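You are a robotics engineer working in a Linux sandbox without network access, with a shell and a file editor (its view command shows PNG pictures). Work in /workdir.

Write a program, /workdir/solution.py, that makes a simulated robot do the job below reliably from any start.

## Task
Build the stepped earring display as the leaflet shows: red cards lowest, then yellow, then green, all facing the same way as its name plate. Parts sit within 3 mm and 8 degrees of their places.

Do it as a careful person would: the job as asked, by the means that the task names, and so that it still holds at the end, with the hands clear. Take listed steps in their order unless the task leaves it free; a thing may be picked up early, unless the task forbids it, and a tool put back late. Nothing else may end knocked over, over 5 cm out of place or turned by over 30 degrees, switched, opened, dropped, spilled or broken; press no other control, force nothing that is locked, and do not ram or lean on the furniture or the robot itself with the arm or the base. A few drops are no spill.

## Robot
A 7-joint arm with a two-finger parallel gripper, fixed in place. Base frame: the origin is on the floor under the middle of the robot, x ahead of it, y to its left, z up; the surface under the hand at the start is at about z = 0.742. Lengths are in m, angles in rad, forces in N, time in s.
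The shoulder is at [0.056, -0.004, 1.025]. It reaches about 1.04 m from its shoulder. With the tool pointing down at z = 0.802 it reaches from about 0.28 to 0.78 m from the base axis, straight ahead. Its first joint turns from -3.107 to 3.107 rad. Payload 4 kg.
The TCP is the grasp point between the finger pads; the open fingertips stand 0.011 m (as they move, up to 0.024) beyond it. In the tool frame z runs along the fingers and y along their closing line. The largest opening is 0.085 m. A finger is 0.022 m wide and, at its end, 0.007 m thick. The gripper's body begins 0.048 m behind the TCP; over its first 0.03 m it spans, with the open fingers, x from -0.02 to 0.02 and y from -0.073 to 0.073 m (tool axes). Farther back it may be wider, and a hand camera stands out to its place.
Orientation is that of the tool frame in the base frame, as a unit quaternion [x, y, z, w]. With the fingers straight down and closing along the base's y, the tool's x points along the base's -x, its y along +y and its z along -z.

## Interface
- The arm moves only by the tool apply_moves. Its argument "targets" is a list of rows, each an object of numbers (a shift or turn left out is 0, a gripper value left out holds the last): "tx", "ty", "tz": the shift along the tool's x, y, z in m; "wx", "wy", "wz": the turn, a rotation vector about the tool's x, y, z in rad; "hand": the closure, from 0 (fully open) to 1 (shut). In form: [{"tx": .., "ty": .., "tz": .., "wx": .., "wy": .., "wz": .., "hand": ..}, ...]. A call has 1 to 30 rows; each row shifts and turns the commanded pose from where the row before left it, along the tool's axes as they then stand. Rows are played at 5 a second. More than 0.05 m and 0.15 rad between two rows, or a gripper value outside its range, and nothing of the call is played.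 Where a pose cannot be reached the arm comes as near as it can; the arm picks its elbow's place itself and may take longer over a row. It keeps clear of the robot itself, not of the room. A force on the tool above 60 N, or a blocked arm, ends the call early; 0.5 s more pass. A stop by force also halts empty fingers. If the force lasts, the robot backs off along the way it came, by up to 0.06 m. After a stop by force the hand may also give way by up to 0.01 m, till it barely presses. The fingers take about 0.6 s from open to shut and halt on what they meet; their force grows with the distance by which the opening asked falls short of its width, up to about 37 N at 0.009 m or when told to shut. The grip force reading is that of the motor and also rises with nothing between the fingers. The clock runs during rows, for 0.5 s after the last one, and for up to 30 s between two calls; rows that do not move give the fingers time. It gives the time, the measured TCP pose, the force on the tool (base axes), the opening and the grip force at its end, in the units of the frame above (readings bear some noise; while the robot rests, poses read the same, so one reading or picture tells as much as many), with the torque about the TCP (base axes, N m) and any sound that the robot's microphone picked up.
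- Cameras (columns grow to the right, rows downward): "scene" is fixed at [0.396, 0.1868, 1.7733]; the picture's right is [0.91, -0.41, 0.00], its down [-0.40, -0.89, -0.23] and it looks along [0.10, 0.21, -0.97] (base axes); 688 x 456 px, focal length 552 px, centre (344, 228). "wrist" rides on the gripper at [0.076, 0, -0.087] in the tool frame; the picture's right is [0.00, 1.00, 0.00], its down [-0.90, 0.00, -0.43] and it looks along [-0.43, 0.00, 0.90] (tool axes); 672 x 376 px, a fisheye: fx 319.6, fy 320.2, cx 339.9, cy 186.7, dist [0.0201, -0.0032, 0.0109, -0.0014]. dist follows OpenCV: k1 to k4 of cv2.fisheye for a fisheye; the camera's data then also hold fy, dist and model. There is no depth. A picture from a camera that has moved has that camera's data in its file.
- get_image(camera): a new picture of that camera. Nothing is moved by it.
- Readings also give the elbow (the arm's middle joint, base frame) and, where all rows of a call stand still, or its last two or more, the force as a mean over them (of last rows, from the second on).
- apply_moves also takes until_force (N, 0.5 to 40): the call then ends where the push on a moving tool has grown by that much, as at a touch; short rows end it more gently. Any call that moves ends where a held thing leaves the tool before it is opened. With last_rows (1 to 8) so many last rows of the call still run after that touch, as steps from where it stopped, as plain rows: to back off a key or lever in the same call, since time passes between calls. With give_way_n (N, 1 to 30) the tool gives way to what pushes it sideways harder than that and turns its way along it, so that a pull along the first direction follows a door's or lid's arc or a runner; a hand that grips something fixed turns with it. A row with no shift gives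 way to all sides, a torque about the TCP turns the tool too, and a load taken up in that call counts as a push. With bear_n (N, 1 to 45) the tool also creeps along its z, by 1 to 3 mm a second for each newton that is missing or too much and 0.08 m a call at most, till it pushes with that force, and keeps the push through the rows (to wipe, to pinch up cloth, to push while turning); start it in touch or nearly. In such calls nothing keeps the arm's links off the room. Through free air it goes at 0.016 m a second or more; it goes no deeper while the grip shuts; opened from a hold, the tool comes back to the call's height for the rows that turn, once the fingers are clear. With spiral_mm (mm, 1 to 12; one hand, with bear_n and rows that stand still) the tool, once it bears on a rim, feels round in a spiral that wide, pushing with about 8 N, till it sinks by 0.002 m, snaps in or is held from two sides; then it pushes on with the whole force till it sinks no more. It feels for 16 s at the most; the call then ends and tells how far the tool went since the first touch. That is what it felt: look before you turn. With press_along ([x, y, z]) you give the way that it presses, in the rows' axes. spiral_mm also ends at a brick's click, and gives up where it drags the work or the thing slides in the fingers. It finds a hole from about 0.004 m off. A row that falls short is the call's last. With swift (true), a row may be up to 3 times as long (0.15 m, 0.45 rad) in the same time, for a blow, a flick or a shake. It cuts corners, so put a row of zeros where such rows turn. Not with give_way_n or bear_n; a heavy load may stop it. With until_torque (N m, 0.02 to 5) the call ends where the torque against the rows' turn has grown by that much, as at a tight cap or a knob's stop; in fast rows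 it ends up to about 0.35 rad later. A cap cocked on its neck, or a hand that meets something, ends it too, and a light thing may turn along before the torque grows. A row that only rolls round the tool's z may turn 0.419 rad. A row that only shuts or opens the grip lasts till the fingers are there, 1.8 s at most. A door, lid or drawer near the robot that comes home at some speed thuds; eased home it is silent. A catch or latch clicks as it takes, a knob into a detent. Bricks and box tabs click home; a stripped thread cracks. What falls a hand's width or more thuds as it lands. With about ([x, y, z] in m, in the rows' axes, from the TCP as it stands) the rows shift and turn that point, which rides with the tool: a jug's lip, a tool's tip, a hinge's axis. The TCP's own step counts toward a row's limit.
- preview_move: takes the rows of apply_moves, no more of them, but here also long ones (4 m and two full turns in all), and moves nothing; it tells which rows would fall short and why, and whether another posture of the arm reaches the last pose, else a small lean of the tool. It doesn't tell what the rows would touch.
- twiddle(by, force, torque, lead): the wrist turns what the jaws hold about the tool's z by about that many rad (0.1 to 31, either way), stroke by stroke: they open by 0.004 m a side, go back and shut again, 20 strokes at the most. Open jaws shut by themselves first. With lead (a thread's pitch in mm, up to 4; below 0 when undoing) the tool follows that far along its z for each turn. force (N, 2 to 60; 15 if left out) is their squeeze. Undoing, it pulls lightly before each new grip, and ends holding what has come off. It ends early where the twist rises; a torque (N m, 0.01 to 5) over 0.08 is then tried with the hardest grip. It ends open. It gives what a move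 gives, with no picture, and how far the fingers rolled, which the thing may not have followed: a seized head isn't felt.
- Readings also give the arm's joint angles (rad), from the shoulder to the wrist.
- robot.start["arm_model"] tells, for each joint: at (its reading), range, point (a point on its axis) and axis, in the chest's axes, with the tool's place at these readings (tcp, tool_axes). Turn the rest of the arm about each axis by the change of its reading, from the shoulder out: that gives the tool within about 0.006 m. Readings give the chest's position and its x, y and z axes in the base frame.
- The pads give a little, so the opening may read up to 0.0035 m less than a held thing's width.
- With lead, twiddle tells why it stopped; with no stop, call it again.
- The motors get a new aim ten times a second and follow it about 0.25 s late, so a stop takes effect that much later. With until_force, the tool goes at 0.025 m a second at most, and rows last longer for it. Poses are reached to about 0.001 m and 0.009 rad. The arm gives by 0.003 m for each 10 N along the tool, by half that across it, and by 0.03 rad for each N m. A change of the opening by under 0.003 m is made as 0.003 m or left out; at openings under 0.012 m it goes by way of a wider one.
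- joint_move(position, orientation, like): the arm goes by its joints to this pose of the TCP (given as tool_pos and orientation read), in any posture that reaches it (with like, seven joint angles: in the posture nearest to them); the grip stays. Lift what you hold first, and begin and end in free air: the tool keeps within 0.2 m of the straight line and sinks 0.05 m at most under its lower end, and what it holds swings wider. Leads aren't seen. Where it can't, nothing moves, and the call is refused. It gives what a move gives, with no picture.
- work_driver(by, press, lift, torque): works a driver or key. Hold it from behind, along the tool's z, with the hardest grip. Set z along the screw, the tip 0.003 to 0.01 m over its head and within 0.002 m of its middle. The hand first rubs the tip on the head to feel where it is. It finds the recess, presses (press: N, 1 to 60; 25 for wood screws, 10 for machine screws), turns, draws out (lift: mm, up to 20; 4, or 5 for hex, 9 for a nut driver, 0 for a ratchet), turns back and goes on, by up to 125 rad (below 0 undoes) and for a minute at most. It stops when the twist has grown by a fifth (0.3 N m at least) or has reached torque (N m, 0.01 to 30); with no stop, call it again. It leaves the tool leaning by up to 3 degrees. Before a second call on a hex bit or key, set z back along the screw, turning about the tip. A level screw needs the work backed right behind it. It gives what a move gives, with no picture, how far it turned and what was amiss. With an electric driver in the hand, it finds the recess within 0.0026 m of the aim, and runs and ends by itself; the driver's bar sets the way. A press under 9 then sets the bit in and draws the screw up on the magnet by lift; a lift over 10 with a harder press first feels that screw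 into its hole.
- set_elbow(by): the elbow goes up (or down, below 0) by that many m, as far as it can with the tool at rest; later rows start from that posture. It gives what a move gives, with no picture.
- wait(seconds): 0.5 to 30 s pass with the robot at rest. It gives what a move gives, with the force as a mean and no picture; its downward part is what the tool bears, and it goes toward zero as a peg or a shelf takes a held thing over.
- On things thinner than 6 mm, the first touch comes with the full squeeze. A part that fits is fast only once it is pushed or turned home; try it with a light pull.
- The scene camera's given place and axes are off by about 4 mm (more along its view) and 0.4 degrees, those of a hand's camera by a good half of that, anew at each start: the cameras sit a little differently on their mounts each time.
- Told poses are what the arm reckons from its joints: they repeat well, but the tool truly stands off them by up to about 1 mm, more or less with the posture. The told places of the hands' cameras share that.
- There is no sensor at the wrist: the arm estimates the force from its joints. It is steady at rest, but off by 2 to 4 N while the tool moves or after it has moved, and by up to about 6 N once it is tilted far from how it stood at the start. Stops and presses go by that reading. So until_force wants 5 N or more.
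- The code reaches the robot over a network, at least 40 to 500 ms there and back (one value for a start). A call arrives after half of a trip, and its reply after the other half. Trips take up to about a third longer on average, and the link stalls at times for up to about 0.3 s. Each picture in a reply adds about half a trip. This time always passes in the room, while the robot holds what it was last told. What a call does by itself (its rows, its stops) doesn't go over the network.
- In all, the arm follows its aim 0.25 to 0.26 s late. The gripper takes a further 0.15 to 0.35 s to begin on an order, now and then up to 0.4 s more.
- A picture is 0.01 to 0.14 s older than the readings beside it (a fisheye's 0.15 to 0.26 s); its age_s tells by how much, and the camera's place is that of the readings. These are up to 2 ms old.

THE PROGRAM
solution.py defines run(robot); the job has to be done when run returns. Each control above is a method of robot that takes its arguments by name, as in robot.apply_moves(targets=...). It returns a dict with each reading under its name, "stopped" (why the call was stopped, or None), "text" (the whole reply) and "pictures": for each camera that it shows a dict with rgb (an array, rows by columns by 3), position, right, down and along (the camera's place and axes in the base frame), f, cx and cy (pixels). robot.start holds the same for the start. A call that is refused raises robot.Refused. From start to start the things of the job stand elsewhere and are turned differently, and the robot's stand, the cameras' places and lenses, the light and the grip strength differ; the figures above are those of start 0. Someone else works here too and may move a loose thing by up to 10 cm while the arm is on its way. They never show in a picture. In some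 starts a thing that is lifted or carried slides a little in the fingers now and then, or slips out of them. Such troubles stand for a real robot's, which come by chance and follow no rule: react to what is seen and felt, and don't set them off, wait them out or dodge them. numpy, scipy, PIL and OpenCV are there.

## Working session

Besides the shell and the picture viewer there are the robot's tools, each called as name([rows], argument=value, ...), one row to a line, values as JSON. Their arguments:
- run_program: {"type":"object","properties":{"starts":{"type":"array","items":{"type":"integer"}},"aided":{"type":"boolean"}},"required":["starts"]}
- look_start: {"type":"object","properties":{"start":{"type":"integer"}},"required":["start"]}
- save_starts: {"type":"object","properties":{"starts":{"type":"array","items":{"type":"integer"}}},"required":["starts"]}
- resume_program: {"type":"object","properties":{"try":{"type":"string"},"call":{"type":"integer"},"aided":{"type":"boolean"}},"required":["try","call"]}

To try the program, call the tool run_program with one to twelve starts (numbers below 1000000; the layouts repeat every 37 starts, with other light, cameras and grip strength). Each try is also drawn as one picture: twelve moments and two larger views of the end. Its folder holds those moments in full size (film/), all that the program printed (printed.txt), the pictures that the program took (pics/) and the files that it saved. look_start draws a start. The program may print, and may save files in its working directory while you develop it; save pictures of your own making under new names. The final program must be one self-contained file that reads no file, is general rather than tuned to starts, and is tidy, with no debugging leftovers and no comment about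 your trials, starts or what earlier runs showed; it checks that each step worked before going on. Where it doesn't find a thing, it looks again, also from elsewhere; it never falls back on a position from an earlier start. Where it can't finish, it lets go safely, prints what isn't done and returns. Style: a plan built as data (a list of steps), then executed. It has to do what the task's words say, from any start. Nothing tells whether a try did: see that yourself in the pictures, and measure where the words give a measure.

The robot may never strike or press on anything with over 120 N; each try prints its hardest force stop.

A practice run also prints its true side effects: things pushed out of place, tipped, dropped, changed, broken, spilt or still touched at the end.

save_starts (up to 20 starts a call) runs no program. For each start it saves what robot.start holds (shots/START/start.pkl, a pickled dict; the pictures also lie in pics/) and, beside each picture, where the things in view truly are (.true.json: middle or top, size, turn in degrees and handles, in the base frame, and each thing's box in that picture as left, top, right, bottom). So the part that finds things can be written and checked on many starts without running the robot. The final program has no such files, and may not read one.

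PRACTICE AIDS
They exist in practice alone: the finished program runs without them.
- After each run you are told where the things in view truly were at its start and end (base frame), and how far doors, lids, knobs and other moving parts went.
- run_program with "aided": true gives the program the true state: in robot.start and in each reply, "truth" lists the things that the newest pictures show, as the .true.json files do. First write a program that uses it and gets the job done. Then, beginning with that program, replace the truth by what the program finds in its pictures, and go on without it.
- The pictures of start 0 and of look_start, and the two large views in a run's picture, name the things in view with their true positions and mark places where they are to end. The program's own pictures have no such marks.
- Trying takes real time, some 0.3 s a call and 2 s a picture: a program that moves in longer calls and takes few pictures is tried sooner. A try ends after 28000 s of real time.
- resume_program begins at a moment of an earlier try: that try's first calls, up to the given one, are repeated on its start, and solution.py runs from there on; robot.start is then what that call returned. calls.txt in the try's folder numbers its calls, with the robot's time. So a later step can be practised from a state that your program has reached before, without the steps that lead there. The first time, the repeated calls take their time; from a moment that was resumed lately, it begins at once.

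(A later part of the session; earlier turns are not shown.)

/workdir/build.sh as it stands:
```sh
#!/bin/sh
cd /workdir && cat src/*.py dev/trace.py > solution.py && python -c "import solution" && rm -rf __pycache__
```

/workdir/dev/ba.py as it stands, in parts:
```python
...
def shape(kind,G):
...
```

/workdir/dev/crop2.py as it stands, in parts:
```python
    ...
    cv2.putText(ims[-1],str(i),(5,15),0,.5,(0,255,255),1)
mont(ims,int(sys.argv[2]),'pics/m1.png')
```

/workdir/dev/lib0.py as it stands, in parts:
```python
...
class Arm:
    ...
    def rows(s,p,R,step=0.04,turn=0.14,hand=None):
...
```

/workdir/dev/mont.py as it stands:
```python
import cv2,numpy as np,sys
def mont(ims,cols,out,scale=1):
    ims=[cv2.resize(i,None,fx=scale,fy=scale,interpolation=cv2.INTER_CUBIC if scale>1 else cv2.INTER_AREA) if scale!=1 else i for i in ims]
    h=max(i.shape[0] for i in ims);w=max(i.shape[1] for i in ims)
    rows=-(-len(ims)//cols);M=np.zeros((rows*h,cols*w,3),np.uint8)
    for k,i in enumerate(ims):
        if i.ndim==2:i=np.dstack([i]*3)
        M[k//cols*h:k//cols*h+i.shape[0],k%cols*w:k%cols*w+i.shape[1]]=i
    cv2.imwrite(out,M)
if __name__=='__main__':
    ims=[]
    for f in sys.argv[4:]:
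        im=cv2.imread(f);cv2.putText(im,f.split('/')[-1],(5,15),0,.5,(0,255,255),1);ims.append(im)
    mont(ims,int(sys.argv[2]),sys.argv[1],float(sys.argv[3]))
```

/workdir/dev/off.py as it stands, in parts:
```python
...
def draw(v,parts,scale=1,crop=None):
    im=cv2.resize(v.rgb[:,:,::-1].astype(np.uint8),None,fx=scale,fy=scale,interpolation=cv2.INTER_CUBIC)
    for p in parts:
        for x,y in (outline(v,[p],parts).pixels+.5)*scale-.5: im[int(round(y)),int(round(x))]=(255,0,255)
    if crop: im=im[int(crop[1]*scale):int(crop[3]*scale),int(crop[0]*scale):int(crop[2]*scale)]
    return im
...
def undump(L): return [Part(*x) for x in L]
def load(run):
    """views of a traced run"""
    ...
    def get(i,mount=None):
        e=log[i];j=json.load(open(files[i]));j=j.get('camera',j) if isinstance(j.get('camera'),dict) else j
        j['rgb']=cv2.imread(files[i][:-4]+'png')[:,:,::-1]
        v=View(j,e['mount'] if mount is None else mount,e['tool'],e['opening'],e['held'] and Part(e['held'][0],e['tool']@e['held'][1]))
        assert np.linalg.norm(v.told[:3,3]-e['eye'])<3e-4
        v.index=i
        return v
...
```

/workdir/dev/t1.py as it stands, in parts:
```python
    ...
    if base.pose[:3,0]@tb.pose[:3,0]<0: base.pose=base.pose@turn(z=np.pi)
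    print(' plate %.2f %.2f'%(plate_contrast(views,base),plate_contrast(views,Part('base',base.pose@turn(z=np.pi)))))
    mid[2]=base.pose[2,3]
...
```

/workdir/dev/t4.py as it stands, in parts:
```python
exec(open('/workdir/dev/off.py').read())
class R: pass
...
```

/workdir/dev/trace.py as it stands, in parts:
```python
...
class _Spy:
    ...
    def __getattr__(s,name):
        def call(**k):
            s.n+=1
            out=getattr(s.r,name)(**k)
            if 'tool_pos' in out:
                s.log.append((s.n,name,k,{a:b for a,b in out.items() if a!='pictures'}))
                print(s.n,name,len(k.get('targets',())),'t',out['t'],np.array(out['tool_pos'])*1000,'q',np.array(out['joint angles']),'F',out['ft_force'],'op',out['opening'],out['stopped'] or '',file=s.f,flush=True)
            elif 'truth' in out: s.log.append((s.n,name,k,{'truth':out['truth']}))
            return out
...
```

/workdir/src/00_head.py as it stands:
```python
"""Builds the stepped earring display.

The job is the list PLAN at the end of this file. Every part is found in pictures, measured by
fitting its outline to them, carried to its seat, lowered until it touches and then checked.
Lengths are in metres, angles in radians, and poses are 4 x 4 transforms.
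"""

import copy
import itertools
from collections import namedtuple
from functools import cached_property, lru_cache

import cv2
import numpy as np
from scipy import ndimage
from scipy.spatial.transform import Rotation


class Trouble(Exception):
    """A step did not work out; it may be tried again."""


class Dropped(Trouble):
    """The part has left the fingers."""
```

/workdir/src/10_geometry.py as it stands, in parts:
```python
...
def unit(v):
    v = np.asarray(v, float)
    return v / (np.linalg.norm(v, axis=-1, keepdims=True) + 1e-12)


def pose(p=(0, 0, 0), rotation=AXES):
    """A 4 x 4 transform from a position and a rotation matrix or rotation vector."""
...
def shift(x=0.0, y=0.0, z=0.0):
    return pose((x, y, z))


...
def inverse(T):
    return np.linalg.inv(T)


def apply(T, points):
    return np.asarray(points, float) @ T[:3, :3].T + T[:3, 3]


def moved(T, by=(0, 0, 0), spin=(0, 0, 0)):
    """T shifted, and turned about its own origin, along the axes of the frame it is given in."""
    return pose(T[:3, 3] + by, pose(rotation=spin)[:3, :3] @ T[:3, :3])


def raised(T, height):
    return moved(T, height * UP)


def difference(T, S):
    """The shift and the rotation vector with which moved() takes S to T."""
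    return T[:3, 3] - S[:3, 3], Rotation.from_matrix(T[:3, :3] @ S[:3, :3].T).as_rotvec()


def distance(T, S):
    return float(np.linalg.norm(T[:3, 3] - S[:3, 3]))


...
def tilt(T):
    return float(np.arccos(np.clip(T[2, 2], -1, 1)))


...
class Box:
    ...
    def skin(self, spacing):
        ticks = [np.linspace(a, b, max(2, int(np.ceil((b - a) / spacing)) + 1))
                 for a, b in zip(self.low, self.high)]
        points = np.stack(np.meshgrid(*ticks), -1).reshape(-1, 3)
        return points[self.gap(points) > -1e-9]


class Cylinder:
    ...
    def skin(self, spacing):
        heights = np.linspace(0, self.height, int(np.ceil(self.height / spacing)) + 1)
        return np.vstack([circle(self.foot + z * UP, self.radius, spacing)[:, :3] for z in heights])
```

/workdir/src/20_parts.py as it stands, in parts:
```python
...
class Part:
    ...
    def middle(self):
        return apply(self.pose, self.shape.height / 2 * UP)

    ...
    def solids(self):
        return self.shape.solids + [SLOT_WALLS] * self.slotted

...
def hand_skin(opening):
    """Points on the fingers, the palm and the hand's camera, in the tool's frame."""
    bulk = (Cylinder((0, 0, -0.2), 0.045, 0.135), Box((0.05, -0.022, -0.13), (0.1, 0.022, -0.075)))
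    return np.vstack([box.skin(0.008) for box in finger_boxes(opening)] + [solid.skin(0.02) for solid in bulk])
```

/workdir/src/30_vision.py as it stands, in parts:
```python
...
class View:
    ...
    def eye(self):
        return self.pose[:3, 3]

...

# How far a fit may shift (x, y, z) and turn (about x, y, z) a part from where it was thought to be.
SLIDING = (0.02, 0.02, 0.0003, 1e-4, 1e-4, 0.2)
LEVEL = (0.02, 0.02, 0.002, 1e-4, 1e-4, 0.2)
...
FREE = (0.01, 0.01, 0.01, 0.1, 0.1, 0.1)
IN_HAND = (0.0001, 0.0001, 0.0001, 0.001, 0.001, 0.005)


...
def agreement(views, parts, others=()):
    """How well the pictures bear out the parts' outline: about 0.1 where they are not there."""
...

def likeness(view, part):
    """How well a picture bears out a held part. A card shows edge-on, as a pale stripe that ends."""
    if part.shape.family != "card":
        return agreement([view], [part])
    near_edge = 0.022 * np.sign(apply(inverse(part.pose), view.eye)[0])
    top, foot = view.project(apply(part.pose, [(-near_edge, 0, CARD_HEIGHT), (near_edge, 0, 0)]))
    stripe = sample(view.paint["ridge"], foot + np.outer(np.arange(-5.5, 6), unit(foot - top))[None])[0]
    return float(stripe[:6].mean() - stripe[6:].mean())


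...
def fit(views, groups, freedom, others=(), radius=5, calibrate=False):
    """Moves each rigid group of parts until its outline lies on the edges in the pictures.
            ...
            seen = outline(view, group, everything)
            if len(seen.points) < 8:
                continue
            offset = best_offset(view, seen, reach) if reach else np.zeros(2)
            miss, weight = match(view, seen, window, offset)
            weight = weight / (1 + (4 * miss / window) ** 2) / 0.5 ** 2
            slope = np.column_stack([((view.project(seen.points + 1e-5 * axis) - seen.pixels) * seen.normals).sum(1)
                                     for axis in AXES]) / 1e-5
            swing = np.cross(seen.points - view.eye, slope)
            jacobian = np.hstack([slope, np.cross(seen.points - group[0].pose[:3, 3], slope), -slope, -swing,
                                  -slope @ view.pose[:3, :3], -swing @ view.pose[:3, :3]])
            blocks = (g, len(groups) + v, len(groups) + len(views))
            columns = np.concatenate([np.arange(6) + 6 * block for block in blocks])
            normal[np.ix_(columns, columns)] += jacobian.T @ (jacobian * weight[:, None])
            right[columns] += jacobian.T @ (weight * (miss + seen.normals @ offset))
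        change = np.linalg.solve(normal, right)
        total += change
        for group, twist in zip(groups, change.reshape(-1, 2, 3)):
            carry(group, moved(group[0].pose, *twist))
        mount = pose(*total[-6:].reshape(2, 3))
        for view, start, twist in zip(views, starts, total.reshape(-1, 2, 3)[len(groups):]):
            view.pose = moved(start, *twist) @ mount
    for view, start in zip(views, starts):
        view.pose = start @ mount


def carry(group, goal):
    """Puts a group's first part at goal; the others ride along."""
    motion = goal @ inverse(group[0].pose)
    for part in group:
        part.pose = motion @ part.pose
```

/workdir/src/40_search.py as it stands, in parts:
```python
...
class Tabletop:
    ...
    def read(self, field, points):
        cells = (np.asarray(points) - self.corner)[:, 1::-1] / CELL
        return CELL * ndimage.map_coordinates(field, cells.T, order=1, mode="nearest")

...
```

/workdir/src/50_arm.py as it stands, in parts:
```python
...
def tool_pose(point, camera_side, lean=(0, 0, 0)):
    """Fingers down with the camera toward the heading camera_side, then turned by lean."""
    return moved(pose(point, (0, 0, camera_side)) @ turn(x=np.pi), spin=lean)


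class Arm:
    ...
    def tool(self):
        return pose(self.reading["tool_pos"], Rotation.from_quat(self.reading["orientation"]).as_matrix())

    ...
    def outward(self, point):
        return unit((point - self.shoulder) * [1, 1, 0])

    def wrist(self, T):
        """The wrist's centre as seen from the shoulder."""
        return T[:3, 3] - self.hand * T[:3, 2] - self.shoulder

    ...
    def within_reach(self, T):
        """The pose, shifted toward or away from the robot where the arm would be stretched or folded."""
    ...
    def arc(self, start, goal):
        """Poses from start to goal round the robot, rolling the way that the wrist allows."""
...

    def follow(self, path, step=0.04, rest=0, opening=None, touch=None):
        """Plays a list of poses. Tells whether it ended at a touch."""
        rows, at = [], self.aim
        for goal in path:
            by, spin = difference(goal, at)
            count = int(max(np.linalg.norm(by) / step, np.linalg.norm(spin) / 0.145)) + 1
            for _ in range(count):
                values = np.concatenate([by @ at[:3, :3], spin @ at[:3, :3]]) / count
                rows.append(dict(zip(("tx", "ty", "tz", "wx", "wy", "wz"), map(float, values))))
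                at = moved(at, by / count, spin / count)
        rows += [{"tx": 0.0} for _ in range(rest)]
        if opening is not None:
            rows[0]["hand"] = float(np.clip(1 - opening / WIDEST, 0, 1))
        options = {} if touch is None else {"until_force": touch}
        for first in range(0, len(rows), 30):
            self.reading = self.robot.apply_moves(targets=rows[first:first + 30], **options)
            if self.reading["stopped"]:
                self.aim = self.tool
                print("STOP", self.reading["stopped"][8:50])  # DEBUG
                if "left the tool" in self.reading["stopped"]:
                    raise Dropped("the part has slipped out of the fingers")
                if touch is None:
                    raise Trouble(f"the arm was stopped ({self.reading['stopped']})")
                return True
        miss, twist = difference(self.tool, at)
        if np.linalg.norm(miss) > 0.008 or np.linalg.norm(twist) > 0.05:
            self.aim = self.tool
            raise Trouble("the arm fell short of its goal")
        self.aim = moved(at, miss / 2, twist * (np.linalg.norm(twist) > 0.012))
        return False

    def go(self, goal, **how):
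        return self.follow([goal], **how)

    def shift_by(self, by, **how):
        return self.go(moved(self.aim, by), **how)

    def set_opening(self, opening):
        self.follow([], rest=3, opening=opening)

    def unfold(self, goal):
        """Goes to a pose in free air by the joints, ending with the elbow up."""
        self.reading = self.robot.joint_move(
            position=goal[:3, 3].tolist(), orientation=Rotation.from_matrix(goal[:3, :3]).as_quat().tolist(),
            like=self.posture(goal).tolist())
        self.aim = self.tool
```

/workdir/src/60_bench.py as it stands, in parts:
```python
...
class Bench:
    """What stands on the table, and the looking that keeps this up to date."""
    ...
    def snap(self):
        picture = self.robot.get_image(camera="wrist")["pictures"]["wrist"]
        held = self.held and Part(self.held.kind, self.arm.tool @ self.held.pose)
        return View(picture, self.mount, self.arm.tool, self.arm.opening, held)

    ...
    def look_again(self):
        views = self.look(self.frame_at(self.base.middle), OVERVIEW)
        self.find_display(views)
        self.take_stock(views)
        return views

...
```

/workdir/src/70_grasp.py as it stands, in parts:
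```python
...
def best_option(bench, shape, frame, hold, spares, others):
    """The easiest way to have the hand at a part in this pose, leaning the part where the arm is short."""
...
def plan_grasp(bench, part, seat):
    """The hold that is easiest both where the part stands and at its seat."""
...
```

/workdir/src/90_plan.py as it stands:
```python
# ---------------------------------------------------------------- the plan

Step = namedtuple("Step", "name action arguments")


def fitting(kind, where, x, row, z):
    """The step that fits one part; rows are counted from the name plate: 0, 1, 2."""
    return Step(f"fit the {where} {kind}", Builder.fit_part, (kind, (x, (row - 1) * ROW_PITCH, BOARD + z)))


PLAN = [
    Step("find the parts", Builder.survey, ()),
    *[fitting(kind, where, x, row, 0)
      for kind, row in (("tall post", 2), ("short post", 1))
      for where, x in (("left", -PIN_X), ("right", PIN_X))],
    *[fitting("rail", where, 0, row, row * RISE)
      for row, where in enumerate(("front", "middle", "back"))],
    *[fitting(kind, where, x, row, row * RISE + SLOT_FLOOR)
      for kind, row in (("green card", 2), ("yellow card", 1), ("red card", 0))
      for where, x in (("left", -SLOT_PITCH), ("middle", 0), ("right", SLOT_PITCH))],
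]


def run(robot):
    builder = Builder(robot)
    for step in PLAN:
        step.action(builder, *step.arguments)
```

```bash
cd /workdir && python - <<'E'
import re
def sub(f,a,b,n=1):
    s=open(f).read(); assert a in s,(f,a); open(f,'w').write(s.replace(a,b,n))
sub('src/00_head.py','import copy\n','')
f='src/30_vision.py'
sub(f,'''# How far a fit may shift (x, y, z) and turn (about x, y, z) a part from where it was thought to be.
''','''# How far a fit may shift a part along, and turn it about, its own x, y and z.
''')
sub(f,'''IN_HAND = (0.0001, 0.0001, 0.0001, 0.001, 0.001, 0.005)
''','''IN_HAND = (0.0002, 0.0001, 0.0001, 0.001, 0.001, 0.001)
IN_SEAT = (0.001, 0.001, 0.0001, 1e-4, 1e-4, 0.005)
IN_SLOT = (0.001, 0.001, 0.001, 0.05, 0.002, 0.005)
''')
sub(f,'''            swing = np.cross(seen.points - view.eye, slope)
            jacobian = np.hstack([slope, np.cross(seen.points - group[0].pose[:3, 3], slope), -slope, -swing,
                                  -slope @ view.pose[:3, :3], -swing @ view.pose[:3, :3]])
''','''            own, camera = group[0].pose[:3, :3], view.pose[:3, :3]
            twist, swing = (np.cross(seen.points - centre, slope) for centre in (group[0].pose[:3, 3], view.eye))
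            jacobian = np.hstack([slope @ own, twist @ own, -slope, -swing, -slope @ camera, -swing @ camera])
''')
sub(f,'carry(group, moved(group[0].pose, *twist))','carry(group, group[0].pose @ pose(*twist))')
sub(f,'''def likeness(view, part):
    """How well a picture bears out a held part. A card shows edge-on, as a pale stripe that ends."""
''','''def likeness(view):
    """How well a picture bears out the held part. A card shows edge-on, as a pale stripe that ends."""
    part = view.held
''')
f='src/50_arm.py'
sub(f,'''            self.reading = self.robot.apply_moves(targets=rows[first:first + 30], **options)
            if self.reading["stopped"]:
                self.aim = self.tool
                print("STOP", self.reading["stopped"][8:50])  # DEBUG
                if "left the tool" in self.reading["stopped"]:
                    raise Dropped("the part has slipped out of the fingers")
                if touch is None:
''','''            if self.play(rows[first:first + 30], **options):
                if touch is None:
''')
sub(f,'''        if np.linalg.norm(miss) > 0.008 or''','''        if np.linalg.norm(miss) > 0.012 or''')
sub(f,'''    def follow(self, path,''','''    def play(self, rows, **options):
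        """One call of apply_moves. Tells whether it was stopped."""
        self.reading = self.robot.apply_moves(targets=rows, **options)
        if self.reading["stopped"]:
            self.aim = self.tool
            if "left the tool" in self.reading["stopped"]:
                raise Dropped("the part has slipped out of the fingers")
        return bool(self.reading["stopped"])

    def follow(self, path,''')
sub(f,'''    def unfold(self, goal):''','''    def feel_in(self, direction):
        """Bears on a rim and feels round in a spiral until the held part sinks in."""
        self.play([{"tx": 0.0}] * 3, bear_n=8, spiral_mm=4, press_along=(direction @ self.tool[:3, :3]).tolist())
        print("  SPIRAL", self.reading["stopped"], self.reading.get("the tool went since the first touch"))  # DEBUG
        self.aim = self.tool

    def unfold(self, goal):''')
E
cat > src/80_builder.py <<'E'
# ---------------------------------------------------------------- handling

TRAVEL = 0.165            # the empty hand crosses the table at this height
TOUCH = 8.0               # N
ATTEMPTS = 5
LONGEST_PULL = 0.043      # the display is never drawn farther than this


def mm(values):  # DEBUG
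    return np.round(np.asarray(values) * 1000, 1)  # DEBUG


def rel(T, S):  # DEBUG
    return mm(np.concatenate(difference(inverse(S) @ T, np.eye(4))))  # DEBUG


class Builder:
    """Carries out the steps of the plan."""

    def __init__(self, robot):
        self.bench = Bench(robot)
        self.arm = self.bench.arm

    def survey(self):
        self.bench.survey()
        print("mount", rel(self.bench.mount, np.eye(4)), "table %.4f" % self.bench.table, len(self.bench.loose))  # DEBUG

    # moving about

    def headroom(self, tool):
        """How far the tool has to rise from a pose to pass over things; a load is kept low."""
        bench = self.bench
        points = apply(tool, hand_skin(0.0))
        if not bench.held:
            return bench.table + TRAVEL - points[:, 2].min()
        points = np.vstack([points[::7], apply(tool @ bench.held.pose, skin(bench.held.kind))])
        floor = bench.table + np.where(bench.top.room(points) < 0.01, 0.08, 0.02)
        for part in bench.others():
            top = apply(part.pose, skin(part.kind))[:, 2].max()
            level = np.column_stack([points[:, :2], np.full(len(points), part.middle[2])])
            near = part.shape.solids[0].gap(apply(inverse(part.pose), level)) < 0.045
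            floor[near] = np.maximum(floor[near], top)
        return float((floor + 0.018 - points[:, 2]).max())

    def travel(self, goal, **how):
        """Goes up, across and down to goal, or as near to it as the arm reaches."""
        arm = self.arm
        across = [arm.aim, *arm.arc(arm.aim, goal)]
        heights = np.array([T[2, 3] + max(0.0, self.headroom(T)) for T in across])
        heights = np.minimum(np.maximum.accumulate(heights), np.maximum.accumulate(heights[::-1])[::-1])
        across = [raised(T, z - T[2, 3]) for T, z in zip(across, ndimage.maximum_filter1d(heights, 3))]
        up, down = ([raised(T, height) for height in np.arange(0, high[2, 3] - T[2, 3] - 0.001, 0.035)]
                    for T, high in ((arm.aim, across[0]), (goal, across[-1])))
        over, down = ([arm.within_reach(T) for T in path] for path in (up[1:] + across, down[::-1]))
        if not (self.bench.held and down):
            arm.follow(over + down, rest=2, **how)
        elif arm.follow(over, **how) or arm.follow(down, step=0.01, rest=2, touch=12.0):
            raise Trouble("the part has met something on its way down")

    def high_view(self, tool, target, **how):
        """A picture of a target from travelling height, with the tool turned as given."""
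        over = pose(target, tool[:3, :3]) @ shift(x=-0.055, z=-0.09)
        self.travel(over @ shift(z=max(0.0, self.headroom(over)) / over[2, 2]), **how)
        return self.bench.snap()

    def close_view(self, tool, **how):
        self.travel(tool, **how)
        return self.bench.snap()

    def rise(self):
        arm = self.arm
        heights = np.arange(0.01, self.bench.table + 0.26 - arm.aim[2, 3], 0.02)
        arm.follow([arm.within_reach(raised(arm.aim, height)) for height in heights], rest=1)

    # the display

    def bearers(self, kind, place):
        """The posts or the rail on which a part is to sit."""
        family = {"rail": "post", "card": "rail"}.get(SHAPES[kind].family)
        return [part for part in self.bench.built if part.shape.family == family
                and abs(apply(inverse(self.bench.base.pose), part.middle)[1] - place[1]) < 0.01]

    def seat(self, kind, place):
        """The pose in which a part sits at its place, going by the parts that bear it."""
        base, bearers = self.bench.base, self.bearers(kind, place)
        if not bearers:
            return base.pose @ shift(*place)
        if kind == "rail":
            ends = [post.middle for post in bearers]
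        else:
            ends = apply(bearers[0].pose, [(-PIN_X, 0, 0), (PIN_X, 0, 0)])
        left, right = sorted(apply(inverse(base.pose), ends), key=lambda end: end[0])
        line_of_row = pose((*(left + right)[:2] / 2, place[2]), (0, 0, np.arctan2(*(right - left)[1::-1])))
        return base.pose @ line_of_row @ shift(x=place[0])

    def follow_display(self, views):
        """Measures where the display stands now."""
        bench = self.bench
        before = bench.base.pose
        fit(views, [bench.built], LEVEL, bench.loose)
        print("  display", rel(bench.base.pose, before), "%.2f" % agreement(views, bench.built, bench.loose))  # DEBUG
        if agreement(views[-1:], bench.built, bench.loose) < 0.35:
            carry(bench.built, before)
            raise Trouble("the display is not where it was")

    def follow_part(self, views, part):
        """Measures where a part stands now."""
        if part in self.bench.built:
            return self.follow_display(views)
        others = self.bench.others(part)
        before = part.pose  # DEBUG
        fit(views, [[part]], SLIDING if part.slotted or len(views) == 1 else LEVEL, others)
        print("  part", views[-1].index, rel(part.pose, before), "%.2f" % agreement(views[-1:], [part], others))  # DEBUG
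        if agreement(views[-1:], [part], others) < 0.3:
            raise Trouble(f"the {part.kind} is not where it was")

    def follow_held(self, view):
        """Measures how the part lies in the fingers, down which it may have slid."""
        held, part = self.bench.held, view.held
        if self.arm.opening < 0.0004:
            raise Dropped(f"the {held.kind} has slipped out of the fingers")
        before, scores = part.pose, []
        slides = np.arange(0, {"card": 0.016, "rail": 0.012, "post": 0.045}[held.shape.family], 0.0007)
        for slide in slides:
            part.pose = raised(before, -slide)
            scores.append(likeness(view))
        print("  slide", mm(slides[np.argmax(scores)]), "%.2f %.2f" % (scores[0], max(scores)), end="")  # DEBUG
        part.pose = raised(before, -slides[np.argmax(scores)] * (max(scores) > max(1.4 * scores[0], 0.35)))
        fit([view], [[part]], IN_HAND, radius=3)
        print("  held", view.index, rel(part.pose, before), "%.2f" % agreement([view], [part]), mm(self.arm.opening), "SLID" * (distance(part.pose, before) > 0.001))  # DEBUG
        held.pose = inverse(view.tool) @ part.pose

    # taking a part

    def grip(self, part, grasp):
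        """Shuts the fingers on a part. Gives its pose as the grasp sees it."""
        arm = self.arm
        hold, stance = inverse(grasp.origin) @ grasp.pick, inverse(part.pose) @ grasp.origin
        print(" take cost %.1f pitch %.0f lean %.1f %.1f" % (grasp.cost, np.degrees(np.arcsin(hold[2, 0])), np.degrees(tilt(grasp.origin)), np.degrees(tilt(grasp.seat))))  # DEBUG
        views = [self.high_view(grasp.pick, part.middle, opening=0.06)]
        self.follow_part(views, part)
        above = skin(part.kind)[:, 2].max() + 0.012 - apply(hold, hand_skin(0.0))[:, 2].min()
        views.append(self.close_view(part.pose @ stance @ shift(z=above) @ hold))
        self.follow_part(views, part)
        origin = part.pose @ stance
        arm.follow([arm.within_reach(origin @ shift(z=above) @ hold)], rest=2, opening=grasp.opening)
        if arm.follow([origin @ shift(z=0.02) @ hold, origin @ hold], step=0.005, touch=TOUCH):
            raise Trouble(f"the fingers have met something beside the {part.kind}")
        arm.set_opening(0)
        print("  shut", mm(arm.opening), arm.reading["ft_force"])  # DEBUG
        if abs(arm.opening - part.shape.width) > min(0.004, 0.7 * part.shape.width):
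            arm.set_opening(grasp.opening)
            raise Trouble(f"the fingers have missed the {part.kind}")
        return pose(apply(inverse(arm.tool), origin[:3, 3]) * [1, 0, 1], hold[:3, :3].T)

    def take(self, part, grasp):
        bench, arm = self.bench, self.arm
        bench.held = Part(part.kind, self.grip(part, grasp))
        bench.loose.remove(part)
        arm.shift_by(0.02 * grasp.origin[:3, 2], step=0.005, rest=2)
        self.follow_held(bench.snap())

    def let_go(self, axis):
        """Opens the fingers and draws them off along an axis."""
        arm = self.arm
        self.bench.held = None
        arm.set_opening(arm.opening + LET_GO)
        arm.follow([arm.within_reach(moved(arm.aim, height * axis)) for height in (0.02, 0.05)], step=0.01, rest=2)

    # seating it

    def put(self, kind, place):
        bench, arm, held = self.bench, self.arm, self.bench.held
        seat, depth = self.seat(kind, place), held.shape.depth
        option = best_option(bench, held.shape, seat, inverse(held.pose), (LET_GO,), bench.others())
        if option.tool is None:
            raise Trouble(f"the seat of the {kind} is out of reach")
        stance = inverse(seat) @ option.frame

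        def tool_at(height):
            return self.seat(kind, place) @ stance @ shift(z=height) @ inverse(held.pose)

        def is_home():
            self.follow_held(bench.snap())
            print("  down", rel(arm.tool @ held.pose, seat), arm.reading["ft_force"], arm.reading["moment"])  # DEBUG
            return apply(inverse(seat), (arm.tool @ held.pose)[:3, 3])[2] < 0.004

        views = [self.high_view(option.tool, seat[:3, 3])]
        self.follow_held(views[-1])
        self.follow_display(views)
        views.append(self.close_view(tool_at(depth + 0.01)))
        for _ in range(3):
            self.follow_held(views[-1])
            self.follow_display(views[-1:])
            if held.shape.family == "card":
                before = self.seat(kind, place)  # DEBUG
                fit(views[-1:], [self.bearers(kind, place)], IN_SEAT, bench.others(), radius=2)
                print("  rail", rel(self.seat(kind, place), before))  # DEBUG
            seat = self.seat(kind, place) @ stance
            print("  off", rel(views[-1].held.pose, seat))  # DEBUG
            home = pose(arm.tool[:3, 3] + seat[:3, 3] - views[-1].held.pose[:3, 3], arm.aim[:3, :3])
            axis = seat[:3, 2]
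            arm.follow([moved(home, height * axis) for height in (depth + 0.005, -0.008)], step=0.002, touch=TOUCH)
            if not is_home():
                arm.feel_in(-axis)
                if not is_home():
                    arm.go(arm.within_reach(tool_at(depth + 0.01)), step=0.005, rest=2)
                    views.append(bench.snap())
                    continue
            return self.let_go(axis)
        raise Trouble(f"the {kind} does not go into its seat")

    def confirm(self, kind, place, views):
        """Whether a part of this kind sits at its place; if so it joins the display."""
        bench = self.bench
        part = Part(kind, self.seat(kind, place), slotted=SHAPES[kind].family == "card")
        fit(views, [[*bench.built, part]], LEVEL, bench.loose)
        fit(views, [[part]], IN_SLOT if part.slotted else IN_SEAT, bench.others(), radius=3)
        nominal = bench.base.pose @ shift(*place)
        print(" PLACED", views[-1].index, rel(part.pose @ shift(z=part.shape.height / 2), nominal @ shift(z=part.shape.height / 2)), "%.2f" % agreement(views, [part], bench.others()))  # DEBUG
        if agreement(views, [part], bench.others()) < 0.35:
            return False
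        bench.built.append(part)
        return True

    def fit_part(self, kind, place):
        bench = self.bench
        print(kind, np.array(place), self.arm.reading["t"])  # DEBUG
        if len(self.bearers(kind, place)) < {"post": 0, "rail": 2 * (place[2] > BOARD), "card": 1}[SHAPES[kind].family]:
            raise Trouble("what it sits on is missing")
        for attempt in range(ATTEMPTS):
            try:
                if attempt:
                    self.rise()
                    if self.confirm(kind, place, bench.look_again()):
                        return
                if not bench.held:
                    seat = self.seat(kind, place)
                    plans = [(part, plan_grasp(bench, part, seat)) for part in bench.loose if part.kind == kind]
                    if not plans:
                        break
                    self.take(*min(plans, key=lambda plan: plan[1].cost + 20 * distance(plan[0].pose, seat) * (kind == "rail")))
                self.put(kind, place)
                views = [bench.snap(), self.high_view(self.arm.aim, self.seat(kind, place)[:3, 3], opening=0.06)]
                if self.confirm(kind, place, views):
                    return
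            except Dropped as trouble:
                print("TROUBLE", trouble)
                bench.held = None
            except Trouble as trouble:
                print("TROUBLE", trouble)
        raise Trouble("FAILED")

    def draw_nearer(self):
        """Where the far row is at the end of the arm's reach, pulls the display closer by its rail."""
        bench, arm = self.bench, self.arm
        corners = apply(bench.base.pose, list(itertools.product((-SLOT_PITCH, SLOT_PITCH), (-ROW_PITCH, ROW_PITCH), [0.14])))
        short = max(np.linalg.norm(arm.wrist(tool_pose(corner, 0))) for corner in corners) + 0.015 - arm.span
        cards = [part for part in bench.loose if part.slotted]
        rail = bench.built[-1]
        if short < 0.008 or rail.kind != "rail" or not cards:
            return
        way = unit(np.median([card.pose[:3, 1] for card in cards], axis=0))
        way = unit(-np.sign(way @ arm.outward(rail.middle)) * way + 0.08 * unit((rail.middle - cards[0].middle) * [1, 1, 0]))
        outline = apply(bench.base.pose, skin("base"))
        room = min(part.gap(outline + 0.04 * way) for part in bench.loose if not part.slotted) + 0.025
        pull = min(1.2 * short, LONGEST_PULL, room) * way
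        print("pull", mm(short), mm(room), mm(pull))  # DEBUG
        self.grip(rail, plan_grasp(bench, rail, moved(rail.pose, pull)))
        start = arm.tool
        arm.shift_by(pull, step=0.004, touch=15.0)
        print("pulled", mm(difference(arm.tool, start)[0]), arm.reading["ft_force"], arm.reading["stopped"])  # DEBUG
        arm.shift_by(-0.0012 * way, rest=1)
        carry(bench.built, moved(bench.base.pose, difference(arm.tool, start)[0] * [1, 1, 0]))
        self.let_go(UP)
        views = [bench.snap(), self.high_view(arm.aim, bench.base.middle, opening=0.06)]
        self.follow_display(views)
        fit(views, [[rail]], IN_SEAT, bench.others(), radius=2)


E
python - <<'E'
s=open('/workdir/src/90_plan.py').read()
s=s.replace('''    *[fitting("rail", where, 0, row, row * RISE)
      for row, where in enumerate(("front", "middle", "back"))],
''','''    fitting("rail", "front", 0, 0, 0),
    Step("draw the display within easy reach", Builder.draw_nearer, ()),
    fitting("rail", "middle", 0, 1, RISE),
    fitting("rail", "back", 0, 2, 2 * RISE),
''').replace('''        step.action(builder, *step.arguments)
''','''        try:
            step.action(builder, *step.arguments)
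        except Trouble as trouble:
            print("NOT DONE", step.name, trouble)
            if builder.bench.held:
                return
''')
open('/workdir/src/90_plan.py','w').write(s)
E
./build.sh
```

```text
(no output)
```

run_program(starts=[10,11,19,21,9,14])

```text
start 10: the program ran to its end; ended at 833 s after 387 calls; force stops 0; side effects: none; picture: runs/016_start10/film.png
truly, at the start (base frame, m): display base middle [0.697, 0.311, 0.755], turned -61.0 degrees; short post middle [0.828, 0.114, 0.762], turned 130.0 degrees; short post middle [0.905, 0.015, 0.762], turned -65.0 degrees; tall post middle [0.737, 0.067, 0.777], turned 174.0 degrees; tall post middle [0.686, -0.016, 0.777], turned -7.0 degrees; card rail middle [0.465, 0.191, 0.748], turned 120.0 degrees; card rail middle [0.539, 0.164, 0.748], turned -58.0 degrees; card rail middle [0.561, 0.248, 0.748], turned -60.0 degrees; red earring card middle [0.467, 0.504, 0.775], turned -59.0 degrees; red earring card middle [0.403, 0.377, 0.775], turned -59.0 degrees; red earring card middle [0.558, 0.469, 0.775], turned -59.0 degrees; yellow earring card middle [0.364, 0.442, 0.775], turned -59.0 degrees; yellow earring card middle [0.506, 0.438, 0.775], turned -59.0 degrees; yellow earring card middle [0.57, 0.565, 0.775], turned -59.0 degrees; green earring card middle [0.416, 0.473, 0.775], turned -59.0 degrees; green earring card middle [0.518, 0.535, 0.775], turned -59.0 degrees
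truly, at the end (base frame, m): display base middle [0.664, 0.288, 0.755], turned -61.0 degrees; short post middle [0.613, 0.379, 0.778], turned -141.0 degrees; short post middle [0.905, 0.015, 0.762], turned -65.0 degrees; tall post middle [0.661, 0.406, 0.793], turned 172.0 degrees; tall post middle [0.763, 0.223, 0.793], turned -8.0 degrees; card rail middle [0.465, 0.191, 0.748], turned 120.0 degrees; card rail middle [0.713, 0.315, 0.824], turned -61.0 degrees; card rail middle [0.615, 0.26, 0.764], turned -61.0 degrees; red earring card middle [0.586, 0.314, 0.791], turned -61.0 degrees; red earring card middle [0.615, 0.26, 0.791], turned -61.0 degrees; red earring card middle [0.646, 0.205, 0.791], turned -61.0 degrees; yellow earring card middle [0.506, 0.438, 0.775], turned -59.0 degrees; yellow earring card middle [0.57, 0.565, 0.775], turned -59.0 degrees; green earring card middle [0.68, 0.368, 0.851], turned -61.0 degrees; green earring card middle [0.74, 0.26, 0.851], turned -61.0 degrees; green earring card middle [0.71, 0.313, 0.851], turned -61.0 degrees
cpu 132 pics 155

start 11: the program ran to its end; ended at 1073 s after 455 calls; force stops 0; side effects: none; picture: runs/016_start11/film.png
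truly, at the start (base frame, m): display base middle [0.581, 0.45, 0.758], turned 136.0 degrees; short post middle [0.607, 0.21, 0.765], turned 118.0 degrees; short post middle [0.69, 0.319, 0.765], turned 97.0 degrees; tall post middle [0.657, 0.134, 0.78], turned -132.0 degrees; tall post middle [0.502, 0.233, 0.78], turned -108.0 degrees; card rail middle [0.35, 0.359, 0.751], turned -53.0 degrees; card rail middle [0.405, 0.378, 0.751], turned -49.0 degrees; card rail middle [0.433, 0.429, 0.751], turned -47.0 degrees; red earring card middle [0.299, 0.647, 0.778], turned -49.0 degrees; red earring card middle [0.258, 0.511, 0.778], turned -49.0 degrees; red earring card middle [0.394, 0.628, 0.778], turned -49.0 degrees; yellow earring card middle [0.208, 0.569, 0.778], turned -49.0 degrees; yellow earring card middle [0.349, 0.589, 0.778], turned -49.0 degrees; yellow earring card middle [0.391, 0.725, 0.778], turned -49.0 degrees; green earring card middle [0.254, 0.608, 0.778], turned -49.0 degrees; green earring card middle [0.345, 0.686, 0.778], turned -49.0 degrees
truly, at the end (base frame, m): display base middle [0.553, 0.424, 0.758], turned 136.0 degrees; short post middle [0.478, 0.498, 0.781], turned -167.0 degrees; tall post middle [0.439, 0.458, 0.796], turned -6.0 degrees; tall post middle [0.59, 0.311, 0.796], turned 26.0 degrees; card rail middle [0.515, 0.384, 0.827], turned -44.0 degrees; card rail middle [0.553, 0.424, 0.797], turned -45.0 degrees; card rail middle [0.591, 0.464, 0.767], turned 135.0 degrees; red earring card middle [0.635, 0.42, 0.794], turned 135.0 degrees; red earring card middle [0.591, 0.464, 0.794], turned 135.0 degrees; red earring card middle [0.546, 0.508, 0.794], turned 135.0 degrees; yellow earring card middle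 [0.595, 0.379, 0.824], turned 135.0 degrees; yellow earring card middle [0.597, 0.38, 0.835], turned 135.0 degrees; yellow earring card middle [0.553, 0.424, 0.824], turned 135.0 degrees; green earring card middle [0.517, 0.386, 0.854], turned 136.0 degrees; green earring card middle [0.47, 0.428, 0.854], turned 135.0 degrees; green earring card middle [0.559, 0.341, 0.854], turned 136.0 degrees
cpu 98 pics 173

start 19: the program ran to its end; ended at 888 s after 446 calls; force stops 0; side effects: none; picture: runs/016_start19/film.png
truly, at the start (base frame, m): display base middle [0.622, 0.411, 0.764], turned -52.0 degrees; short post middle [0.756, 0.292, 0.771], turned 6.0 degrees; short post middle [0.708, 0.032, 0.771], turned 96.0 degrees; tall post middle [0.635, 0.18, 0.786], turned 116.0 degrees; tall post middle [0.601, 0.044, 0.786], turned -167.0 degrees; card rail middle [0.429, 0.252, 0.757], turned -56.0 degrees; card rail middle [0.482, 0.295, 0.757], turned -60.0 degrees; card rail middle [0.529, 0.332, 0.757], turned -53.0 degrees; red earring card middle [0.394, 0.573, 0.784], turned -53.0 degrees; red earring card middle [0.345, 0.439, 0.784], turned -53.0 degrees; red earring card middle [0.488, 0.549, 0.784], turned -53.0 degrees; yellow earring card middle [0.299, 0.5, 0.784], turned -53.0 degrees; yellow earring card middle [0.44, 0.512, 0.784], turned -53.0 degrees; yellow earring card middle [0.489, 0.646, 0.784], turned -53.0 degrees; green earring card middle [0.346, 0.536, 0.784], turned -53.0 degrees; green earring card middle [0.442, 0.609, 0.784], turned -53.0 degrees
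truly, at the end (base frame, m): display base middle [0.592, 0.385, 0.764], turned -52.0 degrees; short post middle [0.657, 0.303, 0.787], turned -4.0 degrees; short post middle [0.528, 0.468, 0.787], turned -91.0 degrees; tall post middle [0.571, 0.502, 0.802], turned 78.0 degrees; tall post middle [0.701, 0.337, 0.802], turned 127.0 degrees; card rail middle [0.635, 0.419, 0.833], turned -52.0 degrees; card rail middle [0.593, 0.385, 0.803], turned 128.0 degrees; card rail middle [0.548, 0.352, 0.773], turned -52.0 degrees; red earring card middle [0.513, 0.402, 0.8], turned -52.0 degrees; red earring card middle [0.551, 0.353, 0.8], turned -52.0 degrees; red earring card middle [0.586, 0.303, 0.8], turned -51.0 degrees; yellow earring card middle [0.591, 0.383, 0.83], turned -52.0 degrees; yellow earring card middle [0.553, 0.432, 0.83], turned -52.0 degrees; yellow earring card middle [0.632, 0.336, 0.83], turned -52.0 degrees; green earring card middle [0.597, 0.468, 0.86], turned -52.0 degrees; green earring card middle [0.636, 0.419, 0.767], turned -52.0 degrees
cpu 113 pics 171

start 21: the program ran to its end; ended at 777 s after 400 calls; force stops 0; side effects: none; picture: runs/016_start21/film.png
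truly, at the start (base frame, m): display base middle [0.415, 0.413, 0.761], turned -49.0 degrees; short post middle [0.612, 0.189, 0.768], turned -102.0 degrees; short post middle [0.44, 0.052, 0.768], turned 123.0 degrees; tall post middle [0.458, 0.098, 0.783], turned -66.0 degrees; tall post middle [0.539, 0.284, 0.783], turned -111.0 degrees; card rail middle [0.254, 0.277, 0.754], turned -47.0 degrees; card rail middle [0.294, 0.312, 0.754], turned -51.0 degrees; card rail middle [0.323, 0.353, 0.754], turned -49.0 degrees; red earring card middle [0.172, 0.584, 0.781], turned -49.0 degrees; red earring card middle [0.132, 0.447, 0.781], turned -49.0 degrees; red earring card middle [0.268, 0.566, 0.781], turned -49.0 degrees; yellow earring card middle [0.082, 0.504, 0.781], turned -49.0 degrees; yellow earring card middle [0.222, 0.527, 0.781], turned -49.0 degrees; yellow earring card middle [0.262, 0.663, 0.781], turned -49.0 degrees; green earring card middle [0.127, 0.544, 0.781], turned -49.0 degrees; green earring card middle [0.217, 0.623, 0.781], turned -49.0 degrees
truly, at the end (base frame, m): display base middle [0.416, 0.411, 0.761], turned -49.0 degrees; short post middle [0.486, 0.333, 0.784], turned 30.0 degrees; tall post middle [0.527, 0.369, 0.799], turned -26.0 degrees; tall post middle [0.388, 0.526, 0.799], turned -159.0 degrees; card rail middle [0.416, 0.411, 0.8], turned 131.0 degrees; card rail middle [0.374, 0.375, 0.77], turned -49.0 degrees; card rail middle [0.458, 0.447, 0.83], turned 131.0 degrees; red earring card middle [0.415, 0.328, 0.797], turned -48.0 degrees; red earring card middle [0.375, 0.374, 0.797], turned -49.0 degrees; red earring card middle [0.332, 0.419, 0.797], turned -49.0 degrees; yellow earring card middle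 [0.372, 0.457, 0.827], turned -49.0 degrees; yellow earring card middle [0.458, 0.367, 0.827], turned -49.0 degrees; yellow earring card middle [0.414, 0.41, 0.827], turned -49.0 degrees; green earring card middle [0.499, 0.401, 0.857], turned -49.0 degrees; green earring card middle [0.419, 0.495, 0.857], turned -49.0 degrees; green earring card middle [0.457, 0.447, 0.857], turned -49.0 degrees
cpu 84 pics 154

start 9: the program ran to its end; ended at 567 s after 313 calls; force stops 0; side effects: none; picture: runs/016_start9/film.png
truly, at the start (base frame, m): display base middle [0.536, 0.357, 0.762], turned -60.0 degrees; short post middle [0.698, 0.007, 0.769], turned -165.0 degrees; short post middle [0.658, 0.119, 0.769], turned 127.0 degrees; tall post middle [0.63, 0.083, 0.784], turned -144.0 degrees; tall post middle [0.66, 0.178, 0.784], turned 47.0 degrees; card rail middle [0.3, 0.239, 0.755], turned -51.0 degrees; card rail middle [0.393, 0.209, 0.755], turned 124.0 degrees; card rail middle [0.465, 0.219, 0.755], turned -48.0 degrees; red earring card middle [0.302, 0.488, 0.782], turned -52.0 degrees; red earring card middle [0.254, 0.354, 0.782], turned -52.0 degrees; red earring card middle [0.396, 0.466, 0.782], turned -52.0 degrees; yellow earring card middle [0.207, 0.414, 0.782], turned -52.0 degrees; yellow earring card middle [0.349, 0.429, 0.782], turned -52.0 degrees; yellow earring card middle [0.396, 0.563, 0.782], turned -52.0 degrees; green earring card middle [0.254, 0.451, 0.782], turned -52.0 degrees; green earring card middle [0.349, 0.525, 0.782], turned -52.0 degrees
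truly, at the end (base frame, m): display base middle [0.537, 0.357, 0.762], turned -60.0 degrees; short post middle [0.483, 0.447, 0.785], turned 97.0 degrees; short post middle [0.611, 0.165, 0.758], turned 78.0 degrees; tall post middle [0.637, 0.293, 0.8], turned 142.0 degrees; tall post middle [0.531, 0.475, 0.8], turned 63.0 degrees; card rail middle [0.3, 0.239, 0.755], turned -51.0 degrees; card rail middle [0.584, 0.384, 0.831], turned 120.0 degrees; card rail middle [0.489, 0.328, 0.771], turned -60.0 degrees; red earring card middle [0.49, 0.328, 0.798], turned -60.0 degrees; red earring card middle [0.523, 0.275, 0.798], turned -60.0 degrees; red earring card middle [0.456, 0.38, 0.798], turned -60.0 degrees; yellow earring card middle [0.207, 0.414, 0.782], turned -52.0 degrees; yellow earring card middle [0.349, 0.429, 0.782], turned -52.0 degrees; yellow earring card middle [0.396, 0.563, 0.782], turned -52.0 degrees; green earring card middle [0.615, 0.331, 0.858], turned -60.0 degrees; green earring card middle [0.584, 0.385, 0.858], turned -60.0 degrees
cpu 100 pics 124

start 14: the program ran to its end; ended at 860 s after 389 calls; force stops 0; side effects: none; picture: runs/016_start14/film.png
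truly, at the start (base frame, m): display base middle [0.422, 0.438, 0.756], turned -37.0 degrees; short post middle [0.734, 0.341, 0.763], turned 98.0 degrees; short post middle [0.463, 0.132, 0.763], turned -165.0 degrees; tall post middle [0.559, 0.341, 0.778], turned -100.0 degrees; tall post middle [0.578, 0.242, 0.778], turned 100.0 degrees; card rail middle [0.261, 0.249, 0.749], turned -34.0 degrees; card rail middle [0.363, 0.262, 0.749], turned 151.0 degrees; card rail middle [0.335, 0.35, 0.749], turned -33.0 degrees; red earring card middle [0.126, 0.53, 0.776], turned -33.0 degrees; red earring card middle [0.125, 0.388, 0.776], turned -33.0 degrees; red earring card middle [0.222, 0.54, 0.776], turned -33.0 degrees; yellow earring card middle [0.061, 0.429, 0.776], turned -33.0 degrees; yellow earring card middle [0.19, 0.489, 0.776], turned -33.0 degrees; yellow earring card middle [0.191, 0.631, 0.776], turned -33.0 degrees; green earring card middle [0.094, 0.48, 0.776], turned -33.0 degrees; green earring card middle [0.158, 0.581, 0.776], turned -33.0 degrees
truly, at the end (base frame, m): display base middle [0.422, 0.438, 0.756], turned -37.0 degrees; short post middle [0.506, 0.375, 0.779], turned -163.0 degrees; short post middle [0.338, 0.501, 0.779], turned 159.0 degrees; tall post middle [0.371, 0.544, 0.794], turned -91.0 degrees; tall post middle [0.539, 0.418, 0.794], turned 63.0 degrees; card rail middle [0.455, 0.482, 0.825], turned 143.0 degrees; card rail middle [0.422, 0.437, 0.795], turned 143.0 degrees; card rail middle [0.388, 0.394, 0.765], turned 143.0 degrees; red earring card middle [0.341, 0.433, 0.792], turned -37.0 degrees; red earring card middle [0.125, 0.388, 0.776], turned -33.0 degrees; red earring card middle [0.387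, 0.394, 0.792], turned -37.0 degrees; yellow earring card middle [0.372, 0.475, 0.822], turned -37.0 degrees; yellow earring card middle [0.471, 0.4, 0.822], turned -37.0 degrees; yellow earring card middle [0.422, 0.437, 0.822], turned -37.0 degrees; green earring card middle [0.404, 0.517, 0.852], turned -37.0 degrees; green earring card middle [0.457, 0.483, 0.852], turned -37.0 degrees
cpu 93 pics 150
```

```bash
cd /workdir; cat > dev/sum.sh <<'E'
#!/bin/bash
for d in /workdir/runs/$1*; do echo "== $(basename $d)"; awk '/^(tall|short|rail|red|green|yellow) /{cur=$0;shown=0} /TROUBLE|NOT DONE|SLID|^pull|Error|RESCUE/{if(!shown){print cur;shown=1}; print substr($0,1,150)}' $d/out.txt; echo "spirals $(grep -c SPIRAL $d/out.txt) placed $(grep -c PLACED $d/out.txt)"; done
E
chmod +x dev/sum.sh; dev/sum.sh 016
```

```text
== 016_start10
short post [0.1  0.   0.02] 186.3
TROUBLE the short post is not where it was
TROUBLE the short post is not where it was
TROUBLE the short post is not where it was
TROUBLE the short post is not where it was
TROUBLE the short post is not where it was
NOT DONE fit the right short post FAILED
rail [ 0.   -0.06  0.02] 436.5
pull 72.9 96.1 [-35.1 -24.9  -0. ]
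pulled [-33.6 -22.9   1.5] [4.6, 3.3, 0.8] None
rail [0.   0.   0.05] 505.7
NOT DONE fit the middle rail what it sits on is missing
yellow card [-0.06  0.    0.05] 700.7
NOT DONE fit the left yellow card what it sits on is missing
yellow card [0.   0.   0.05] 700.7
NOT DONE fit the middle yellow card what it sits on is missing
yellow card [0.06 0.   0.05] 700.7
NOT DONE fit the right yellow card what it sits on is missing
spirals 2 placed 16
== 016_start11

NOT DONE find the parts the name plate is not found
rail [ 0.   -0.06  0.02] 280.5
pull 56.8 62.7 [-30.7 -30.1   0. ]
pulled [-29.  -27.    1.4] [3.9, 1.8, 1.3] None
rail [0.   0.   0.05] 359.7
TROUBLE the rail is not where it was
green card [0.   0.06 0.08] 589.6
  slide 15.4 0.00 0.46  held 101 [  0.    0.  -15.4   0.8   0.    0.4] 0.67 2.3 SLID
yellow card [-0.06  0.    0.05] 692.4
  slide 3.5 0.46 0.70  held 134 [-0.2 -0.  -3.5 -0.7 -0.   0.1] 0.73 2.3 SLID
  slide 14.7 0.22 0.50  held 137 [  0.   -0.2 -14.7  -0.6  -0.   -0.2] 0.57 2.3 SLID
yellow card [0.06 0.   0.05] 923.7
NOT DONE fit the right yellow card FAILED
spirals 3 placed 18
== 016_start14
short post [-0.1   0.    0.02] 160.3
TROUBLE the short post is not where it was
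green card [0.06 0.06 0.08] 544.0
  slide 15.4 0.00 0.45  held 95 [  0.1  -0.  -15.4   1.1   0.1  -0.2] 0.60 2.4 SLID
  slide 4.9 0.52 0.95  held 97 [ 0.  -0.  -4.9  0.4  0.1 -0.1] 0.76 2.4 SLID
yellow card [0.   0.   0.05] 628.1
  slide 13.3 0.00 0.94  held 111 [ -0.2  -0.  -13.3   1.6  -0.1   0.1] 0.75 2.4 SLID
red card [ 0.   -0.06  0.02] 789.3
  slide 3.5 0.62 0.92  held 146 [-0.3 -0.  -3.5 -0.8 -0.2 -0.1] 0.78 2.4 SLID
red card [ 0.06 -0.06  0.02] 859.6
NOT DONE fit the right red card FAILED
spirals 2 placed 17
== 016_start19
rail [ 0.   -0.06  0.02] 216.5
pull 62.3 57.7 [-32.1 -28.6   0. ]
pulled [-30.  -27.3   1.5] [1.6, 2.3, -0.1] None
green card [0.   0.06 0.08] 395.8
  slide 15.4 0.00 0.59  held 81 [  0.    0.  -15.4   0.6   0.    0.1] 0.64 2.3 SLID
  slide 4.9 0.53 0.88  held 82 [-0.1 -0.2 -4.9 -1.3 -0.  -0. ] 0.52 2.3 SLID
  slide 15.4 0.00 0.53  held 100 [  0.1  -0.5 -15.4  -0.5  -0.   -0. ] 0.53 2.3 SLID
NOT DONE fit the middle green card FAILED
green card [0.06 0.06 0.08] 564.0
NOT DONE fit the right green card FAILED
spirals 4 placed 19
== 016_start21
rail [0.   0.06 0.08] 320.7
TROUBLE the fingers have met something beside the rail
green card [0.   0.06 0.08] 478.1
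  slide 4.2 0.58 0.97  held 91 [-0.1 -0.1 -4.2 -0.5  0.1  0.1] 0.74 2.5 SLID
spirals 5 placed 17
== 016_start9
short post [-0.1   0.    0.02] 135.7
TROUBLE the part has slipped out of the fingers
TROUBLE the part has slipped out of the fingers
short post [0.1  0.   0.02] 260.7
NOT DONE fit the right short post FAILED
rail [0.   0.   0.05] 307.6
NOT DONE fit the middle rail what it sits on is missing
green card [0.   0.06 0.08] 372.7
  slide 2.8 0.46 0.71  held 76 [-0.  -0.1 -2.8 -0.5 -0.3 -0.2] 0.67 2.4 SLID
yellow card [-0.06  0.    0.05] 443.7
NOT DONE fit the left yellow card what it sits on is missing
yellow card [0.   0.   0.05] 443.7
NOT DONE fit the middle yellow card what it sits on is missing
yellow card [0.06 0.   0.05] 443.7
NOT DONE fit the right yellow card what it sits on is missing
spirals 2 placed 13
```

```bash
cd /workdir && cat > dev/crop3.py <<'E'
exec(open('/workdir/dev/off.py').read())
# crop3.py cols scale x0 y0 x1 y1 drawflag run:i,i,i ...
ims=[];box=tuple(map(int,sys.argv[3:7]))
for a in sys.argv[8:]:
    run,idx=a.split(':');log,get=load(run)
    for i in map(int,idx.split(',')):
        v=get(i);parts=([v.held] if v.held else [])+undump(log[i]['built'])+undump(log[i]['loose'])
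        ims.append(draw(v,parts if int(sys.argv[7]) else [],float(sys.argv[2]),box).copy())
        cv2.putText(ims[-1],run[-2:]+':'+str(i),(5,15),0,.5,(255,0,0),2)
mont(ims,int(sys.argv[1]),'pics/m1.png')
E
python dev/crop3.py 8 2.5 300 120 380 240 0 016*t11:100,101,134,137 016*t14:94,95,97,111,146 016*t19:80,81,82,100 016*t21:90,91 016*t9:76
```

```text
(no output)
```

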